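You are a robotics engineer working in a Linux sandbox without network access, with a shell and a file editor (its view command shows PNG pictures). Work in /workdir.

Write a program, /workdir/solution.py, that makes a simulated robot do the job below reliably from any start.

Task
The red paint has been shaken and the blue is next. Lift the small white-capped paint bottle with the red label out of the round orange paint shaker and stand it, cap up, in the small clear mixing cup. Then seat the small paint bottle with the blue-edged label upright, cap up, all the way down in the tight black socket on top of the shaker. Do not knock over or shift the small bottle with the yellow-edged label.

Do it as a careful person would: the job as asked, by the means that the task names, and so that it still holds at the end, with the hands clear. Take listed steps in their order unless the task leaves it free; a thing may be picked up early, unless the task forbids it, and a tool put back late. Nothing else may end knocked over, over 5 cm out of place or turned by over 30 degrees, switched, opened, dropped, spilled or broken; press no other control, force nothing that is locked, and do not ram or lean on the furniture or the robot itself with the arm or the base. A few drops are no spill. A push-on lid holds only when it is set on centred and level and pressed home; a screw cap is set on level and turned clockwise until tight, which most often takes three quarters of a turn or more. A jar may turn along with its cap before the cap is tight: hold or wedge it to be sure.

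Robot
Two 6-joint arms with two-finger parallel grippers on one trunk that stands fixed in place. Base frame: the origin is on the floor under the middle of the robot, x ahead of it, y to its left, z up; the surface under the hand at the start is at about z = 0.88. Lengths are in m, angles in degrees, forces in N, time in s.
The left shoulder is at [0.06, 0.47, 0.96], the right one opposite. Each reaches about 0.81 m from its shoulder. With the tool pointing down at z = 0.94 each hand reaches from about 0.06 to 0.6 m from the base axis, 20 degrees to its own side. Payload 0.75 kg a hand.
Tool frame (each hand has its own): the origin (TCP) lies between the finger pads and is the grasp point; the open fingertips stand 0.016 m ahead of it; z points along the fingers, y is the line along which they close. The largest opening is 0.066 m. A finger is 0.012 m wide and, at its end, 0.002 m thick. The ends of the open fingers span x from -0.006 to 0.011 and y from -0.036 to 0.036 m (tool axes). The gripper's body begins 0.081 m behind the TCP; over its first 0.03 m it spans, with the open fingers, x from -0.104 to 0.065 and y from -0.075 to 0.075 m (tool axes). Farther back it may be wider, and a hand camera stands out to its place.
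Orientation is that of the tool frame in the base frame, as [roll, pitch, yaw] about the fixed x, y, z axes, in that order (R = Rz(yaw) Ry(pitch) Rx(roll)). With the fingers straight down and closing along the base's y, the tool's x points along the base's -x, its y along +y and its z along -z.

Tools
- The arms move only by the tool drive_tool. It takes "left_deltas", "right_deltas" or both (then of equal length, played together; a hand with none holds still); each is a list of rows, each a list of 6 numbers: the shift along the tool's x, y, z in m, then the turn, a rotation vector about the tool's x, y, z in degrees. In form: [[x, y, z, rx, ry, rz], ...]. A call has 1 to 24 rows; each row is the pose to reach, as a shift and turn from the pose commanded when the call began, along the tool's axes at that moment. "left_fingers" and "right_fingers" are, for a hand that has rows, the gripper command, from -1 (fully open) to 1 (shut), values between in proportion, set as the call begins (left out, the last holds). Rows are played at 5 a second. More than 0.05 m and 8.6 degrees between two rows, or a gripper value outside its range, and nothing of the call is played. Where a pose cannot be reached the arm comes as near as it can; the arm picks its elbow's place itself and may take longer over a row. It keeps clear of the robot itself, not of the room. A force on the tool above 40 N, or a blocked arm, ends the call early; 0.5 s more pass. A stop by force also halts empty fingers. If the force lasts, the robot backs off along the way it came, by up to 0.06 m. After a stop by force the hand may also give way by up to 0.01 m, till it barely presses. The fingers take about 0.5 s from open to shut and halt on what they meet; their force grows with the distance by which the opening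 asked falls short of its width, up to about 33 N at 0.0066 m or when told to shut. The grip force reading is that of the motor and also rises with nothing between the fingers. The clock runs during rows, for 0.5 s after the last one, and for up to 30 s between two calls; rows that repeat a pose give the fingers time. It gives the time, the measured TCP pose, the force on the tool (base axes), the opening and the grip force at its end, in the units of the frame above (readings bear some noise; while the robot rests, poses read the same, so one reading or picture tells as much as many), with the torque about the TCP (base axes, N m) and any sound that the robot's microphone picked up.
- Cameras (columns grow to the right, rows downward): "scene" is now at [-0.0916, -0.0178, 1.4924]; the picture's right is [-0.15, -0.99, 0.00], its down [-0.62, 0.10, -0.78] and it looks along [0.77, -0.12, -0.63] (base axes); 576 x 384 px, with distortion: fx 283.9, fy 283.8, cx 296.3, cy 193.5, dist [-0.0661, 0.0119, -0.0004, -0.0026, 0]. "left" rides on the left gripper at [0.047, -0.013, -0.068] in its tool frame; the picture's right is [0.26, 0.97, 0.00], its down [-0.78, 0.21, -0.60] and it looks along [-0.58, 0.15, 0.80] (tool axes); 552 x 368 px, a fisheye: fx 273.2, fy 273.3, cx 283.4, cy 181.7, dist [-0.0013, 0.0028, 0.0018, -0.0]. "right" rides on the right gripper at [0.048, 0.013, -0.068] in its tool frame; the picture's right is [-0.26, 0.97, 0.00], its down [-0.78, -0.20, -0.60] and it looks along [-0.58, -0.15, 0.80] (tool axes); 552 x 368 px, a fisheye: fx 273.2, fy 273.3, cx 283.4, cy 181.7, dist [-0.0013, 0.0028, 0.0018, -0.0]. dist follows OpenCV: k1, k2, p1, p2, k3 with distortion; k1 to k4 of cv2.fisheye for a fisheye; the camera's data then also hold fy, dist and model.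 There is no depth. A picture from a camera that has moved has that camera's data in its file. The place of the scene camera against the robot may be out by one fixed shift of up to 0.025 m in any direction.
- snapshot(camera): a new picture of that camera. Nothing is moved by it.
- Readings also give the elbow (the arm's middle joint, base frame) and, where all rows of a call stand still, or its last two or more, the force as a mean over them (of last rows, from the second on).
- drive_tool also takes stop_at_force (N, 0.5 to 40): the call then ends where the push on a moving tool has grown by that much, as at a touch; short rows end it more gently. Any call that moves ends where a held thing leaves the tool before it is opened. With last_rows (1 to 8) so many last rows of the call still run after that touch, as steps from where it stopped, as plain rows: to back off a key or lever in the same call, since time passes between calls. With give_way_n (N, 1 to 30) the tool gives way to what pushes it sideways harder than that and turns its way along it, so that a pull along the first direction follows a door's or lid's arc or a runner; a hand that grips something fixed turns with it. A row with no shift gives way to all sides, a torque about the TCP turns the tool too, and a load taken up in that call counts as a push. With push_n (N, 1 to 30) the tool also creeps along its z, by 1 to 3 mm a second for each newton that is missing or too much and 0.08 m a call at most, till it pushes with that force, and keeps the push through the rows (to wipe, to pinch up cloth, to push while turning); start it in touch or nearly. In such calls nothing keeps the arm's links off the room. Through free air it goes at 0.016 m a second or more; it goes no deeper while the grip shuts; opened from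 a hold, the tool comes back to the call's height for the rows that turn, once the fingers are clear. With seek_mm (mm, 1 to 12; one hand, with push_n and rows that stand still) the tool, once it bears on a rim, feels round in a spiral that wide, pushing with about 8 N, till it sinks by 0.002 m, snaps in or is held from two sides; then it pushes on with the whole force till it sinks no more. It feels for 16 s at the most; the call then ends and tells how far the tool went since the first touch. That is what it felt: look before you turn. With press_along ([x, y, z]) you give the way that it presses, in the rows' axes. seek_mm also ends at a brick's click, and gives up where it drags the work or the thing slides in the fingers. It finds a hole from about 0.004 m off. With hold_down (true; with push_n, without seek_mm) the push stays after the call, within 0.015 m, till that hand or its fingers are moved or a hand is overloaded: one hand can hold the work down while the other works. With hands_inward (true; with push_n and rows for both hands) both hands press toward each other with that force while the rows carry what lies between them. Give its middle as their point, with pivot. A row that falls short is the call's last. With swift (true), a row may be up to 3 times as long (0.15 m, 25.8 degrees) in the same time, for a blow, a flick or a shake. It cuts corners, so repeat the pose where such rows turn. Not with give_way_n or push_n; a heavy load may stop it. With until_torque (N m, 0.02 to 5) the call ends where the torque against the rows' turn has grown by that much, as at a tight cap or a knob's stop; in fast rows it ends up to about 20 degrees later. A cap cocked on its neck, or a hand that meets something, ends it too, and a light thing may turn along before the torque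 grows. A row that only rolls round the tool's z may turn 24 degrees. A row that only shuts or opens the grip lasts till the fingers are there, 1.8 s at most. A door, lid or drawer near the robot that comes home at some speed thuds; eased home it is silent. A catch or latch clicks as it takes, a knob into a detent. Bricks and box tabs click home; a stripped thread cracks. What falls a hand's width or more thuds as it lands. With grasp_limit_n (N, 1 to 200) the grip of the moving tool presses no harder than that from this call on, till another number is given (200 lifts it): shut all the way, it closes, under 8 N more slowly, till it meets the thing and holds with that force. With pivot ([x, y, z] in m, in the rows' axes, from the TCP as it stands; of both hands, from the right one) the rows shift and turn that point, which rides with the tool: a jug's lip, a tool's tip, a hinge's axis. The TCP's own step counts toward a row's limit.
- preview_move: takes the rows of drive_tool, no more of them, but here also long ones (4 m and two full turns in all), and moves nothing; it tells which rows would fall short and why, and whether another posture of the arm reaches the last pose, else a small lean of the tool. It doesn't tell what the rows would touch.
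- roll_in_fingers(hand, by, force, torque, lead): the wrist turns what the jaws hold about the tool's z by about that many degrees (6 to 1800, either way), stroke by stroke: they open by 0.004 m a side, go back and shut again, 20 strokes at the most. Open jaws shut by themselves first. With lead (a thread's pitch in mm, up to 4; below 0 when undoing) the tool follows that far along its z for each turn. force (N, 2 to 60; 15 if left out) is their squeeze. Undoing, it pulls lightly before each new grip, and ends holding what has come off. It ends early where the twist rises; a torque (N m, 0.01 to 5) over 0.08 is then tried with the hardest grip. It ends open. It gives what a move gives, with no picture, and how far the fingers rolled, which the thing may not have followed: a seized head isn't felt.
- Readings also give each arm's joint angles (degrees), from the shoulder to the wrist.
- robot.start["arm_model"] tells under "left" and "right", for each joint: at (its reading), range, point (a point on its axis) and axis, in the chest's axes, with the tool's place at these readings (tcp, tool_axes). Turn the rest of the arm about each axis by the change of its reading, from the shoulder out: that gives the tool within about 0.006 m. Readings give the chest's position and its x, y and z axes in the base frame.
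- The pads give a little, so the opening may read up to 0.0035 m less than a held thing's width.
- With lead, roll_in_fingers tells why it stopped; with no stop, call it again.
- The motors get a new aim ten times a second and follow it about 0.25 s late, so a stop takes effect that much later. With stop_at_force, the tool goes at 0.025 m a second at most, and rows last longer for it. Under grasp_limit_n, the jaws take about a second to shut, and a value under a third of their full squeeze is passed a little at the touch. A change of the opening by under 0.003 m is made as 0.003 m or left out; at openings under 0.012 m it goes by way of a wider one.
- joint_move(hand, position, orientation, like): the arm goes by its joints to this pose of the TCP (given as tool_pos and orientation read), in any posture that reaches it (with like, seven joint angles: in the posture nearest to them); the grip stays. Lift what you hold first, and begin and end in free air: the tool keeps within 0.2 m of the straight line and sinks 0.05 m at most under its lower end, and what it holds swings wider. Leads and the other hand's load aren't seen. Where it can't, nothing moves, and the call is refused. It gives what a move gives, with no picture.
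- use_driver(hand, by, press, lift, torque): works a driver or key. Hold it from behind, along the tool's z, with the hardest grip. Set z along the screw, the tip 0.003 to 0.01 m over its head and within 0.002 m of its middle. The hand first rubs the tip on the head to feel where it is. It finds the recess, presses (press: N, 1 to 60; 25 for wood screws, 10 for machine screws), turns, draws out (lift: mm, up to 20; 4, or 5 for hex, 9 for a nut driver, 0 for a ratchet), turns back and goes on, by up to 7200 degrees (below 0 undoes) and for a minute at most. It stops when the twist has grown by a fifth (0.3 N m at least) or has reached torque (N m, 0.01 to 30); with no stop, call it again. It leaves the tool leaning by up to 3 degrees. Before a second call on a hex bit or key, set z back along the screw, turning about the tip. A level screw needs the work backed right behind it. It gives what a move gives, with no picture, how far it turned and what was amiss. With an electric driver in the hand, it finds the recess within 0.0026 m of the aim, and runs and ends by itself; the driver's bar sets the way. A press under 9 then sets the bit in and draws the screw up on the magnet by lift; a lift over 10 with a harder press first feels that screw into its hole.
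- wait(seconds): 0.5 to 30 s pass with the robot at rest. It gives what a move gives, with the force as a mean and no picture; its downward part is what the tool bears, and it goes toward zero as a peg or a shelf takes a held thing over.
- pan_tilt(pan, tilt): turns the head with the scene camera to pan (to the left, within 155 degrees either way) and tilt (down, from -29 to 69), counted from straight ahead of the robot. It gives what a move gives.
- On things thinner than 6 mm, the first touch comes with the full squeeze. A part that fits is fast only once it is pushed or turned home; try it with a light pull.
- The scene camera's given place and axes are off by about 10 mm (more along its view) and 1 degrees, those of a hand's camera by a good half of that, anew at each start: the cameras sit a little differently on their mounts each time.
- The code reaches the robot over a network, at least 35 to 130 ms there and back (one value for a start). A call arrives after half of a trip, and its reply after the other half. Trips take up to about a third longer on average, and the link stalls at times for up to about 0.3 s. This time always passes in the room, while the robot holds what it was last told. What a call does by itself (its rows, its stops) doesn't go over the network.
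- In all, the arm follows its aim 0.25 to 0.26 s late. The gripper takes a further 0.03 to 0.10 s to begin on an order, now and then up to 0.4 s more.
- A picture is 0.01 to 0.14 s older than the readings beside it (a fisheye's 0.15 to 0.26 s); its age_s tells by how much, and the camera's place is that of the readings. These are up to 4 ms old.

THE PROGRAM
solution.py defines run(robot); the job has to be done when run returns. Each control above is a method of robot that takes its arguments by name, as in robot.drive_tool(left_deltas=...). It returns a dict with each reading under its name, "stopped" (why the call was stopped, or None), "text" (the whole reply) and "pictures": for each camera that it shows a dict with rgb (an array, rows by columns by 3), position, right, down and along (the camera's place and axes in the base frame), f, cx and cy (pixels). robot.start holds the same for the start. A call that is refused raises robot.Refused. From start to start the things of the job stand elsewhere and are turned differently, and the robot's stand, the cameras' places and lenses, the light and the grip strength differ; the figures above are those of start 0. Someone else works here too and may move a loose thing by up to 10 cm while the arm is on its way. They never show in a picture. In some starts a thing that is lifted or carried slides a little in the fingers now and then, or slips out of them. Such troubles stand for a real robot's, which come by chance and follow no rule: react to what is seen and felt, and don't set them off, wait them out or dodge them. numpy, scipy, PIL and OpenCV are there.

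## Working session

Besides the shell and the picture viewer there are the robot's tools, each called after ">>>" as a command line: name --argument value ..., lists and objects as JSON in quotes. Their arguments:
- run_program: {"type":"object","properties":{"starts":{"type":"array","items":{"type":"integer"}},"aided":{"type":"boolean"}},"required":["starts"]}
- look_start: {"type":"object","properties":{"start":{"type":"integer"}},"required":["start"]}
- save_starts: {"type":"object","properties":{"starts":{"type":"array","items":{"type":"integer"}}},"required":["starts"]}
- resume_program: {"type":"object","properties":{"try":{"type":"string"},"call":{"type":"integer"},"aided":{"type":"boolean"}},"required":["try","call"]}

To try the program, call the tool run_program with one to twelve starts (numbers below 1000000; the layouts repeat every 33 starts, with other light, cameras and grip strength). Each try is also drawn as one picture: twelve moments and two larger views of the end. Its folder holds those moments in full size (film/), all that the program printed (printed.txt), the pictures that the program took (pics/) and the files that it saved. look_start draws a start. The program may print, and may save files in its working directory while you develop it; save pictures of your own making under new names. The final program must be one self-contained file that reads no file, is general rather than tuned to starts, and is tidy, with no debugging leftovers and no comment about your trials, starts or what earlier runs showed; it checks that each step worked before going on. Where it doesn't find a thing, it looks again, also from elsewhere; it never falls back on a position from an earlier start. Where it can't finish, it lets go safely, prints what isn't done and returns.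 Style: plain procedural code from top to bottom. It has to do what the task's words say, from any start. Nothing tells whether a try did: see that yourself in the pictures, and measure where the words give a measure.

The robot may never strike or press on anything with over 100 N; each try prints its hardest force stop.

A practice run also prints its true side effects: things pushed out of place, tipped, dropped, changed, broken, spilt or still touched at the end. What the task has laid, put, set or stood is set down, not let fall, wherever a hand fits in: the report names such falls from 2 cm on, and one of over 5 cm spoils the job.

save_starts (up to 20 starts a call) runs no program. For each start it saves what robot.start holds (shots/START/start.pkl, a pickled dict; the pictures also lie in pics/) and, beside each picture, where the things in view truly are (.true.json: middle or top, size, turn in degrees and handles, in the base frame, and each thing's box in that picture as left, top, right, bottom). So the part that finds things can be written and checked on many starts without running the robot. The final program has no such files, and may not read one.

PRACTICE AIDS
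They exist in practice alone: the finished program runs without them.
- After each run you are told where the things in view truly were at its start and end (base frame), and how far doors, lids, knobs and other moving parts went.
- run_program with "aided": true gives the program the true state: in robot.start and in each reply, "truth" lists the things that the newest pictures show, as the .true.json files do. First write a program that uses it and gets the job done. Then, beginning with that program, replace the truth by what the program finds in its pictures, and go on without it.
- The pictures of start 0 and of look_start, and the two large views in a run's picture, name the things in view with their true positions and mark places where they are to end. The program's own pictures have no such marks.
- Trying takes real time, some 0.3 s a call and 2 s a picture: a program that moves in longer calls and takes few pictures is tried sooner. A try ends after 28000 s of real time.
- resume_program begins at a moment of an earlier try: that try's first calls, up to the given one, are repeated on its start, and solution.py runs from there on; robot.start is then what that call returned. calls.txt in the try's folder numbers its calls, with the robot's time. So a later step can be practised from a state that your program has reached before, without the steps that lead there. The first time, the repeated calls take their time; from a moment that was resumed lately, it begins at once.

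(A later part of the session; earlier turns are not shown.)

View /workdir/runs/029_start360/film.png

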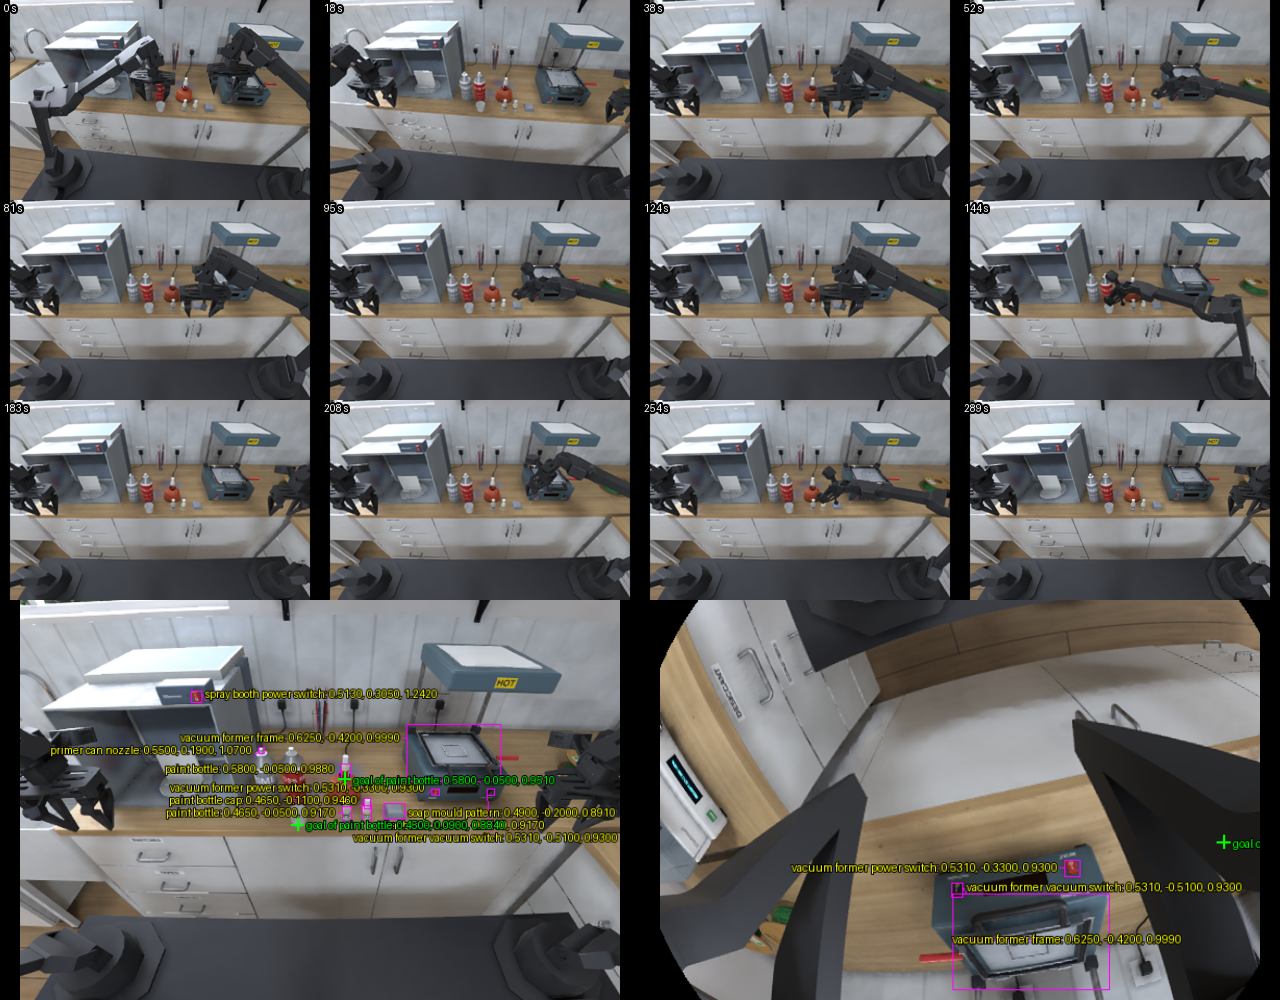

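```bash
cd /workdir && ls runs/029_start360/pics | grep png | head -120 | tr '\n' ' '; echo; sed -n 520,1000p solution.py
```

```text
000_left.png 000_right.png 000_scene.png 012_scene.png 017_right.png 021_right.png 029_scene.png 033_right.png 037_right.png 040_right.png 044_right.png 047_right.png 051_right.png 060_scene.png 064_right.png 068_right.png 071_right.png 075_right.png 078_right.png 082_right.png 092_scene.png 095_right.png 099_right.png 102_right.png 106_right.png 109_right.png 113_right.png 116_right.png 120_right.png 129_scene.png 132_right.png 136_right.png 139_right.png 142_right.png 146_right.png 149_right.png 152_right.png 156_right.png 165_scene.png 168_right.png 171_right.png 175_right.png 178_right.png 181_right.png 184_right.png 188_right.png 191_right.png 
        goal = readings_at(p, R, q)
        moving = abs(goal - q) > np.radians(0.06)
        sense = np.where(moving, np.sign(goal - q), sense)
        q = goal
        command = q - middle + half * sense
        aims += between(aims[-1], forward(arm, command)[:2], 0.048, 0.14)
    aims = aims[1:] + [aims[-1]]
    for first in range(0, len(aims), 24):
        stopped = send(w, arm, aims[first:first + 24])
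        if stopped:
            return stopped
    if not touching:
        for j in np.flatnonzero((sense != 0) & (abs(q - begin) > np.radians(0.15))):
            side, stuck = int(sense[j] > 0), (arm.q[j] - begin[j]) / (q[j] - begin[j]) < 0.3
            arm.lag[side, j] += (1.0 if stuck else 0.5) * np.clip(arm.q[j] - command[j] - arm.lag[side, j], -0.02, 0.02)
        arm.lag = np.clip(arm.lag, SAG - 3 * FRICTION, SAG + 3 * FRICTION)
    return None


def move(w, arm, p, R, step=0.03, touching=False):
    return follow(w, arm, between(tool_pose(w, arm), (p, R), step), touching)


def relax(w, arm, **options):
    """Takes the strain off the joints, so that the tool stays where it is."""
    rest = forward(arm, arm.q - arm.lag.mean(0))[:2]
    return send(w, arm, between(arm.aim, rest, 0.048, 0.14) + [rest], **options)


def set_fingers(w, arm, gap):
    relax(w, arm, **{arm.hand + '_fingers': float(np.clip(1 - 2 * gap / OPEN, -1, 1))})


def settle(w, arm, p, R, point=np.zeros(3), within=0.0008, tries=6):
    """Moves until a point that rides with the tool is where this pose puts it; gives the miss."""
    for _ in range(tries):
        here, axes = tool_pose(w, arm)
        miss = (p + R @ point - here - axes @ point) * [1, 1, 0.5]
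        if np.linalg.norm(miss) < within and np.linalg.norm(turn_vector(R @ axes.T)) < 0.02:
            break
        if move(w, arm, p, R, 0.012):
            raise Trouble('the %s hand has run into something' % arm.hand)
    here, axes = tool_pose(w, arm)
    return p + R @ point - here - axes @ point


# ---------------------------------------------------------------- the estimate
# One Kalman filter holds each arm's joint offsets and camera turn, and where the things stand.

CELLS = np.arange(-0.8, 1.0, 0.01)              # the grid of the bench's map, along x and y
OVERHANG = 0.03                                 # how far handles and switches stand out of an appliance
CLUTTER = 0.025                                 # the height of the small things that have no model


def make_world(robot):
    arms = {hand: make_arm(robot.start, hand, 9 * i) for i, hand in enumerate(('right', 'left'))}
    for hand, arm in arms.items():
        find_mount(arm, make_view(robot.start['pictures'][hand]))
    spread = np.radians([1.0, 1.2, 1.5, 2.5, 2.5, 2.5, 0.5, 0.5, 0.5] * 2)
    return SimpleNamespace(robot=robot, arms=arms, things={}, x=np.zeros(18), P=np.diag(spread ** 2),
                           bench=None, set_down=set(), dropped={}, misses=[])


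def put(w, name, shape, foot, spread, axis=None):
    """Enters a thing that stands flat, or is loose with an axis of its own.

    Its place against the shaker's is known to within spread.
    """
    if name not in w.things:
        w.things[name] = SimpleNamespace(shape=shape, index=slice(len(w.x), len(w.x) + 2), guess=shape is CAN)
        w.x, w.P = np.pad(w.x, (0, 2)), np.pad(w.P, (0, 2))
    thing, shaker = w.things[name], w.things['shaker']
    thing.z, thing.standing, thing.axis = foot[2], axis is None, UP if axis is None else axis
    w.x[thing.index] = foot[:2]
    w.P[thing.index, :] = w.P[shaker.index, :] * (thing is not shaker)
    w.P[:, thing.index] = w.P[:, shaker.index] * (thing is not shaker)
    w.P[thing.index, thing.index] += spread ** 2 * np.eye(2)


def place_of(w, name):
    return np.r_[w.x[w.things[name].index], w.things[name].z]


def solids_but(w, *names):
    """The things as (shape, foot, axis), without those named."""
    return [(thing.shape, place_of(w, name), thing.axis) for name, thing in w.things.items() if name not in names]


def camera_pose(arm, x):
    p, R = forward(arm, arm.q + x[arm.offsets])[:2]
    R = R @ turn(x[arm.camera_turn])
    return p + R @ arm.mount[0], R @ arm.mount[1]


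def finger_edges(gap, camera_y):
    """Points along both fingers' visible edges, with tangents that have the finger on one side."""
    points, tangents = [], []
    for side in (-1, 1):
        for k, (a, b) in enumerate((FINGER_EDGES + [0, gap / 2, 0]) * [1, side, 1]):
            if k == 0 or gap / 2 - side * camera_y > 0.008:
                count = 6 if k == 1 else 14
                points.append(np.linspace(a, b, count + 2)[1:-1])
                tangents.append(np.tile(unit(b - a) * side, (count, 1)))
    return np.vstack(points), np.vstack(tangents)


def find_mount(arm, view):
    """Finds where the camera truly sits on the hand from the open fingers, and keeps the clearest fit."""
    p, R = forward(arm, arm.q)[:2]
    nominal_p, nominal_R = view.p, view.R = (view.p - p) @ R, R.T @ view.R
    points, tangents = finger_edges(arm.gap, nominal_p[1])
    normals = image_normals(view, points, tangents)[1]
    light = np.log(cv2.GaussianBlur(view.opponent[..., 0], (0, 0), 1.5) + 10)
    ticks = np.arange(-21, 22, 1.5) / 1000
    shifts = np.stack(np.meshgrid(ticks, ticks, ticks), -1).reshape(-1, 3)
    pixels = project(view, points - shifts[:, None])
    contrast = sample(light, pixels + 4 * normals) - sample(light, pixels - 4 * normals)
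    x = np.r_[shifts[np.clip(contrast, -0.5, 0.5).mean(1).argmax()], 0, 0, 0]
    prior = np.diag(1 / np.repeat([0.01, 0.01], 3) ** 2)

    def misses(x):
        view.p, view.R = nominal_p + x[:3], turn(x[3:]) @ nominal_R
        return ((project(view, points) - edges) * normals).sum(1)

    view.p = nominal_p + x[:3]
    for reach in (7, 5, 3, 2):
        pixels, normals = image_normals(view, points, tangents)
        edges, strength = nearest_edges(view, pixels, normals, reach)
        for _ in range(3):
            jacobian = np.column_stack([(misses(x + 1e-5 * e) - misses(x)) / 1e-5 for e in np.eye(6)])
            miss = misses(x)
            weight = strength / (1 + (3 * miss / reach) ** 2)
            x = x - np.linalg.solve(jacobian.T @ (jacobian * weight[:, None]) + prior,
                                    jacobian.T @ (weight * miss) + prior @ x)
        miss = misses(x)
    quality = np.mean((abs(miss) < 0.8) & (strength > 0.5))
    if quality > arm.mount_quality:
        arm.mount, arm.mount_quality = (view.p, view.R), quality


def mask_fingers(w, arm, view):
    p, R = tool_pose(w, arm)
    tips = FINGER_EDGES.reshape(-1, 3)
    roots = np.array([(0.022, 0.034, -0.05), (0.022, 0, -0.05), (-0.026, 0.004, -0.05), (-0.026, 0.034, -0.05)])
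    for side in (-1, 1):
        corners = (np.vstack([tips, roots]) + [0, arm.gap / 2, 0]) * [1, side, 1]
        hull = cv2.convexHull(project(view, corners @ R.T + p).astype(np.int32))
        cv2.fillConvexPoly(view.masked, hull, 1)
    view.masked = cv2.dilate(view.masked, np.ones((7, 7), np.uint8))


def hand_view(w, arm):
    """A picture from the resting hand, with the camera where the estimate has it."""
    relax(w, arm)
    view = make_view(w.robot.snapshot(camera=arm.hand)['pictures'][arm.hand])
    if not arm.looks:
        find_mount(arm, view)
    travel = abs(arm.q - arm.last_look)
    w.P[arm.offsets, arm.offsets] += np.diag((np.radians(0.03) + 0.006 * travel + 0.003 * travel.max()) ** 2)
    arm.last_look = arm.q
    view.arm, view.found = arm, set()
    view.p, view.R = camera_pose(arm, w.x)
    mask_fingers(w, arm, view)
    return view


def absorb(w, view, name, seen):
    """Corrects the estimate by a fit of an upright thing; False if the two can't be squared."""
    arm, thing, tilts = view.arm, w.things[name], frame_on(seen.axis)[:, :2]
    middle = seen.foot + 0.04 * seen.axis
    sight, distance = unit(middle - view.p), np.linalg.norm(middle - view.p)
    noise = 0.5 * seen.covariance + np.diag([(0.0002 + 0.002 * distance) ** 2] * 3 + [0.008 ** 2] * 2)
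    noise[:3, :3] += np.eye(3) * 0.003 ** 2 * (thing.shape is CAN) + np.outer(sight, sight) * (0.012 * distance) ** 2

    def surprise(x):
        p, R = camera_pose(arm, x)
        back = view.R @ R.T
        expected = back @ (np.r_[x[thing.index], thing.z + 0.04] - p) + view.p
        return np.r_[middle - expected, np.cross(back @ UP, seen.axis) @ tilts]

    x = w.x.copy()
    for _ in range(3):
        now, H = surprise(x), np.zeros((5, len(x)))
        for i in np.r_[arm.offsets, arm.camera_turn, thing.index]:
            H[:, i] = (now - surprise(x + 1e-5 * np.eye(len(x))[i])) / 1e-5
        innovation, S = now + H @ (x - w.x), H @ w.P @ H.T + noise
        gain = w.P @ H.T @ np.linalg.inv(S)
        x = w.x + gain @ innovation
    chi = innovation @ np.linalg.solve(S, innovation)
    if chi > 25:
        return False
    w.x, w.P = x, w.P - gain @ S @ gain.T
    view.p, view.R = camera_pose(arm, x)
    return True


def held_solids(w, arm):
    if arm.held is None:
        return []
    p, R = tool_pose(w, arm)
    return [(BOTTLE, p + R @ arm.held.foot, R @ arm.held.axis)]


def share_in_sight(view, shape, foot, axis, solids):
    points = outline(view, shape, foot, axis, 4)[0]
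    return np.sum(in_sight(view, project(view, points)) & ~covered(points, view.p, solids)) / max(len(points), 1)


def at_cup(w, point):
    return 'cup' in w.things and flat_distance(point, place_of(w, 'cup')) < 0.03


def blockers(w, arm, name):
    """What may hide a thing from a hand's camera; the cup is clear and only blurs what is in it."""
    return solids_but(w, name, None if at_cup(w, place_of(w, name)) else 'cup') + held_solids(w, arm)


def sightings(w, view, name, radius, solids):
    """Good fits of a thing in a hand's picture: at its known pose, then at the likeliest ones round it."""
    thing, expected, arm = w.things[name], place_of(w, name), view.arm
    doubt = np.sqrt(w.P[thing.index, thing.index].trace())
    doubt += 0.3 * np.sqrt(w.P[arm.offsets, arm.offsets].trace()) * np.linalg.norm(expected - view.p)
    if doubt < 0.03 and not radius:
        for reaches in ((5, 4, 3, 2, 2), (14, 10, 7, 5, 3, 2))[:1 + (np.linalg.norm(expected - view.p) < 0.17)]:
            seen = fit(view, thing.shape, expected, thing.axis, solids, reaches=reaches)
            if seen and seen.quality > 0.8:
                yield seen
    axes = [turn(a * UP) @ thing.axis for a in (-0.24, -0.12, 0, 0.12, 0.24)] if is_lying(thing.axis) else [thing.axis]
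    radius = max(np.clip(doubt, 0.008, 0.06), radius)
    for score, foot, axis in search(view, thing.shape, expected, radius, axes, solids):
        seen = fit(view, thing.shape, foot, axis, solids) if score > 0.3 else None
        if seen and seen.quality > 0.6 and seen.seen > 0.25:
            yield seen


def accept(w, view, name, seen):
    """Takes a fit into the estimate: of a thing that is where it was, was moved, or is loose."""
    thing, was = w.things[name], place_of(w, name)
    if thing.standing and absorb(w, view, name, seen):
        return True
    if seen.quality < 0.7 or seen.seen < 0.3:
        return False
    if not thing.standing:
        middle, axis = seen.foot + 0.04 * seen.axis, seen.axis
        if abs(axis[2]) < 0.12 and abs(middle[2] - BED) < 0.004:
            middle = view.p + (middle - view.p) * (BED - view.p[2]) / (middle[2] - view.p[2])
            axis = unit(axis * [1, 1, 0])
        put(w, name, thing.shape, middle - 0.04 * axis, 0.002, axis)
        return True
    before = w.x.copy(), w.P.copy()
    put(w, name, thing.shape, np.r_[seen.foot[:2], thing.z], 0.03)
    if not absorb(w, view, name, seen):
        w.x, w.P = before
        return thing.shape is CAN       # a can only has to be kept clear of, so a rough fit will do
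    for other in w.things:
        if other != name and flat_distance(place_of(w, other), was) < 0.015 and w.things[other].z > thing.z:
            w.x[w.things[other].index] += (place_of(w, name) - was)[:2]
    return True


def locate(w, view, name, radius=0.0):
    """Finds a thing at its known place or within radius of it; a bottle takes its label's name."""
    shape, solids = w.things[name].shape, blockers(w, view.arm, name)
    taken = [place_of(w, key) + 0.035 * w.things[key].axis for key in view.found if w.things[key].shape is shape]
    for seen in sightings(w, view, name, radius, solids):
        if all(np.linalg.norm(seen.foot + 0.035 * seen.axis - middle) > 0.022 for middle in taken):
            colour = label_colour(view, seen.foot, seen.axis, solids) if shape is BOTTLE else name
            if (name.startswith('bottle') or colour == name or not (colour or radius)) and accept(w, view, name, seen):
                w.things[name].guess = False
                w.things[colour or name] = w.things.pop(name)
                view.found.add(colour or name)
                return True
    return False


def look(w, arm, wanted=None):
    """Takes a picture and updates the things in it; the view tells their names.

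    The wanted thing, and any that should be in plain sight and isn't, is looked for farther
    off, as someone may have moved it; a mere guess that isn't there is dropped.
    """
    view = hand_view(w, arm)
    names = sorted(w.things, key=lambda n: (n != 'shaker', not w.things[n].standing, n.startswith('bottle')))
    for name in [name for name in names if not locate(w, view, name)]:
        thing = w.things[name]
        if name not in view.found and thing.standing and thing.z == BENCH:
            plain = share_in_sight(view, thing.shape, place_of(w, name), UP, blockers(w, arm, name)) > 0.6
            if (plain or name == wanted) and not name.startswith('bottle'):
                locate(w, view, name, 0.04 if thing.shape is CAN else 0.13)
            if plain and 'shaker' in view.found and (thing.guess or name.startswith('bottle')):
                del w.things[name]
    arm.looks += 'shaker' in view.found
    return view


def scene_view(w, pan=0.0, tilt=42.0):
    """A picture from the head; once the shaker is known, it tells the camera's shift."""
    w.robot.pan_tilt(pan=pan, tilt=tilt)
    w.robot.wait(seconds=0.5)
    view = make_view(w.robot.snapshot(camera='scene')['pictures']['scene'])
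    view.aim = pan, tilt
    if 'shaker' in w.things:
        for score, foot, _ in search(view, SHAKER, place_of(w, 'shaker'), 0.07, count=1):
            if score > 0.45:
                view.p = view.p + place_of(w, 'shaker') - foot
    return view


def grid(height):
    return np.stack(np.meshgrid(CELLS, CELLS, [height]), -1)[:, :, 0]


def bare_wood(view, shaker):
    """Which cells of the map show bare wood in a picture from the head, and where the bench's front edge is."""
    pixels = project(view, grid(BENCH))
    bare = (sample(view.colours['not wood'], pixels) < 0.5) & in_sight(view, pixels)
    before = (CELLS < shaker[0] - 0.08) & (bare[abs(CELLS - shaker[1]) < 0.25].mean(0) < 0.25)
    return bare, CELLS[before].max() + 0.01


def map_bench(w, view):
    """Notes the bench's front edge, its bare places, and the room left by the big appliances and the low things."""
    bare, front = bare_wood(view, place_of(w, 'shaker'))
    bare[~bare] = covered(grid(BENCH)[~bare], view.p, solids_but(w))
    taken = (~bare & (CELLS > front + 0.02)).astype(np.uint8)
    big = cv2.morphologyEx(taken, cv2.MORPH_OPEN, cv2.getStructuringElement(cv2.MORPH_ELLIPSE, (13, 13)))
    big = cv2.dilate(big, np.ones((5, 5), np.uint8)) & taken
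    room = 0.01 * cv2.distanceTransform(1 - big, cv2.DIST_L2, 5) - OVERHANG
    low = 0.01 * cv2.distanceTransform(1 - cv2.morphologyEx(taken, cv2.MORPH_OPEN, np.ones((3, 3))), cv2.DIST_L2, 5)
    w.bench = SimpleNamespace(view=view, front=front, bare=(bare & (CELLS > front)).astype(np.float32),
                              room=room, low=low)


def on_map(layer, points):
    cells = np.clip(np.rint((points[..., :2] - CELLS[0]) / 0.01).astype(int), 0, len(CELLS) - 1)
    return layer[cells[..., 1], cells[..., 0]]


# ---------------------------------------------------------------- planning

MARGIN = 0.026              # room kept round the hand and its bottle
LIFT = 0.038
CAP, BODY = 0.017, 0.0263   # widths of a bottle
# Balls (x, y, z, radius) round a finger, with y counted outward from its pad, round the hand and round a bottle.
FINGER_BALLS = np.array([(0, 1.5, 13, 3), (5, 1.5, 13, 3), (-2, 4, 3, 5), (6, 4, 3, 5), (-4, 6, -8, 7), (7, 6, -8, 7),
                         (-7, 9, -21, 10), (7, 9, -21, 10), (0, 14, -42, 21), (0, 16, -65, 26)]) / 1000
HAND_BALLS = np.array([(0, 50, -100, 32), (0, -50, -100, 32), (0, 0, -110, 40), (45, 0, -85, 26), (-48, 0, -115, 32),
                       (-80, 0, -105, 28), (-82, 0, -122, 32), (0, 0, -150, 50), (0, 0, -200, 50)]) / 1000
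BOTTLE_BALLS = np.array([(0, 0, 12, 14), (0, 0, 26, 14), (0, 0, 40, 14), (0, 0, 58, 10), (0, 0, 71, 11)]) / 1000
# Where a bottle is left: the floor, the rim's height over it, the heights at which the hand
# stops to look, and the way the bottle points.
IN_CUP = SimpleNamespace(name='cup', floor=CUP_FLOOR, rim=0.046, stages=(0.05, 0.02), axis=UP)
IN_SOCKET = SimpleNamespace(name='shaker', floor=SEAT, rim=0.008, stages=(0.014,), axis=UP)


def on_bench(middle, axis=UP):
    """A place to stand or lay a bottle with its middle over a point."""
    return SimpleNamespace(name='bench', floor=BED if is_lying(axis) else BENCH, rim=0.0, stages=(0.01,),
                           axis=axis, point=middle - 0.039 * axis)


def site_foot(w, site):
    return np.r_[(site.point if site.name == 'bench' else place_of(w, site.name))[:2], site.floor]


def clearance(w, arm, p, R, gap=None, ignore=()):
    """How near the hand comes to the bench and the things; with no gap given, as it is now, bottle and all.

    The bench's height is known better than the things' places, so it gets less of a margin.
    A low thing on the map may be only a stain, so it never quite bars the way.
    """
    finger = FINGER_BALLS + [0, (gap or arm.gap) / 2, 0, 0]
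    balls = [finger, finger * [1, -1, 1, 1], HAND_BALLS]
    if arm.held and not gap:
        balls.append(np.c_[arm.held.foot + BOTTLE_BALLS[:, 2:3] * arm.held.axis, BOTTLE_BALLS[:, 3]])
    balls = np.vstack(balls)
    centres, radii = balls[:, :3] @ R.T + p, balls[:, 3]
    above = (centres[:, 2] - radii).min() - BENCH
    least = min(4 * above, above + 0.012)
    for shape, foot, axis in solids_but(w, *ignore):
        levels = np.linspace(0, shape.profile[-1, 0], 25)
        height = (centres - foot) @ axis
        aside = np.linalg.norm(centres - foot - height[:, None] * axis, axis=1)
        apart = np.hypot(np.maximum(aside[:, None] - np.interp(levels, *shape.profile.T), 0), height[:, None] - levels)
        least = min(least, (apart.min(1) - radii).min())
    if w.bench:
        links = np.linspace(arm.shoulder, p - HAND * R[:, 2], 12)
        low = np.hypot(on_map(w.bench.low, centres), np.maximum(centres[:, 2] - BENCH - CLUTTER, 0)) - radii
        least = min(least, (on_map(w.bench.room, centres) - radii).min(), on_map(w.bench.room, links).min() - 0.055,
                    max(0.003, 2 * low.min()))
    return least


def joint_path(arm, stops):
    """The tool's poses on the way through some postures, each joint turning evenly."""
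    poses = []
    for a, b in zip(stops, stops[1:]):
        count = int(np.linalg.norm((b - a) * [0.5, 0.5, 0.4, 0.25, 0.25, 0.2]) / 0.027) + 1
        poses += [forward(arm, q)[:2] for q in np.linspace(a, b, count + 1)[1:]]
    return poses


def overhang(w, foot):
    """A penalty for holding a bottle high, over another one, or near the bench's edge."""
    others = [flat_distance(foot, place) for shape, place, _ in solids_but(w) if shape is BOTTLE]
    return (2 * (foot[2] - BENCH) + 5 * max(0.0, w.bench.front + 0.06 - foot[0])
            + 10 * max(0.0, 0.05 - min(others, default=1.0)))


def travel(w, arm, p, R):
    """Goes to a pose by the shortest way that keeps clear, if need be raised or drawn back."""
    start = tool_pose(w, arm)
    halfway = (start[0] + p) / 2, turn(turn_vector(R @ start[1].T) / 2) @ start[1]
    first, last = (clearance(w, arm, *pose) - 0.002 for pose in (start, (p, R)))
    ways = [(-np.inf, [])]
    for back in (0, 0.04, 0.08, 0.13, 0.2):
        for rise in (0, 0.02, 0.04, 0.07, 0.11, 0.17):
            a, m, b = [(place + [-back, 0, rise], rotation) for place, rotation in (start, halfway, (p, R))]
            for places in ([a], [m], [b], [a, m], [a, b]):
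                cost = np.linalg.norm(np.diff([start[0]] + [place for place, _ in places] + [p], axis=0), axis=1).sum()
                cost += 0.03 * max(strain(arm, *pose) for pose in places)
                if arm.held:
                    cost += max(overhang(w, place + rotation @ arm.held.foot) for place, rotation in places)
                ways.append((cost, places))
    best, least = None, 0.016
    for _, places in sorted(ways, key=lambda way: way[0]):
        stops = [true_joints(w, arm)] + [posture(arm, *pose) for pose in places + [(p, R)]]
        if all(q is not None for q in stops):
            poses, lack = joint_path(arm, stops), 0.0
            for place, rotation in poses:
                gone, to_go = np.linalg.norm(place - start[0]), np.linalg.norm(place - p)
                wanted = min(MARGIN, first + 0.3 * gone, last + 0.3 * to_go)
                room = clearance(w, arm, place, rotation)
                lack = max(lack, wanted - room + (room < min(0.002, first, last)))
                if lack > least:
                    break
            if lack < least:
                best, least = poses, lack
            if lack == 0:
                break
    if best is None:
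        raise Trouble('no free way for the %s arm' % arm.hand)
    go(w, arm, best[:-1] + [(p, R)])


def go(w, arm, poses, touching=False, coming_from=None):
    """Follows poses and makes sure that nothing was hit and that a held bottle is still there."""
    stopped = follow(w, arm, poses, touching, coming_from)
    if arm.held is not None and arm.gap < 0.008:
        raise Trouble('the bottle slipped out of the fingers')
    if stopped:
        raise Trouble('the arm was stopped: %s' % stopped)


def go_straight(w, arm, p, R, step=0.02, touching=False):
    go(w, arm, between(tool_pose(w, arm), (p, R), step), touching)


def make_grip(pitch, height, depth, gap):
    """A grip at a height on a bottle, so far ahead of the TCP, and the gap to come with.

    The pitch (degrees) is the tool's when the bottle is upright.
    """
    axis = UP @ tool_rotation(0, np.radians(pitch))
    return SimpleNamespace(foot=np.array([0.002, 0.0, depth]) - height * axis, axis=axis, gap=gap,
                           width=CAP if height > 0.055 else BODY, stands=10 < pitch < 90 and height > 0.055)


def grips(lying):
    """The ways to hold a bottle, as (cost, grip); some of those for a lying one only serve to shift it."""
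    if not lying:
        return [(((pitch - 62) / 17) ** 2, make_grip(pitch, 0.0625, 0.009, 0.042)) for pitch in np.arange(30, 71, 2.5)]
    ways = [(((pitch - 40) / 17) ** 2, make_grip(pitch, 0.065, 0.007, 0.03)) for pitch in range(15, 41, 5)]
    return ways + [(1 + (lean / 35) ** 2 + flip / 180, make_grip(lean + flip, height, 0.009, gap))
                   for lean in range(-45, 46, 15) for flip in (0, 180)
                   for height, gap in ((0.016, 0.037), (0.034, 0.037), (0.068, 0.028))]


def hand_pose(grip, foot, heading, axis=UP):
    """The tool's pose that puts a bottle held with this grip on a foot, along an axis."""
    R = tool_rotation(heading, np.arctan2(-grip.axis[2], -grip.axis[0]))
```

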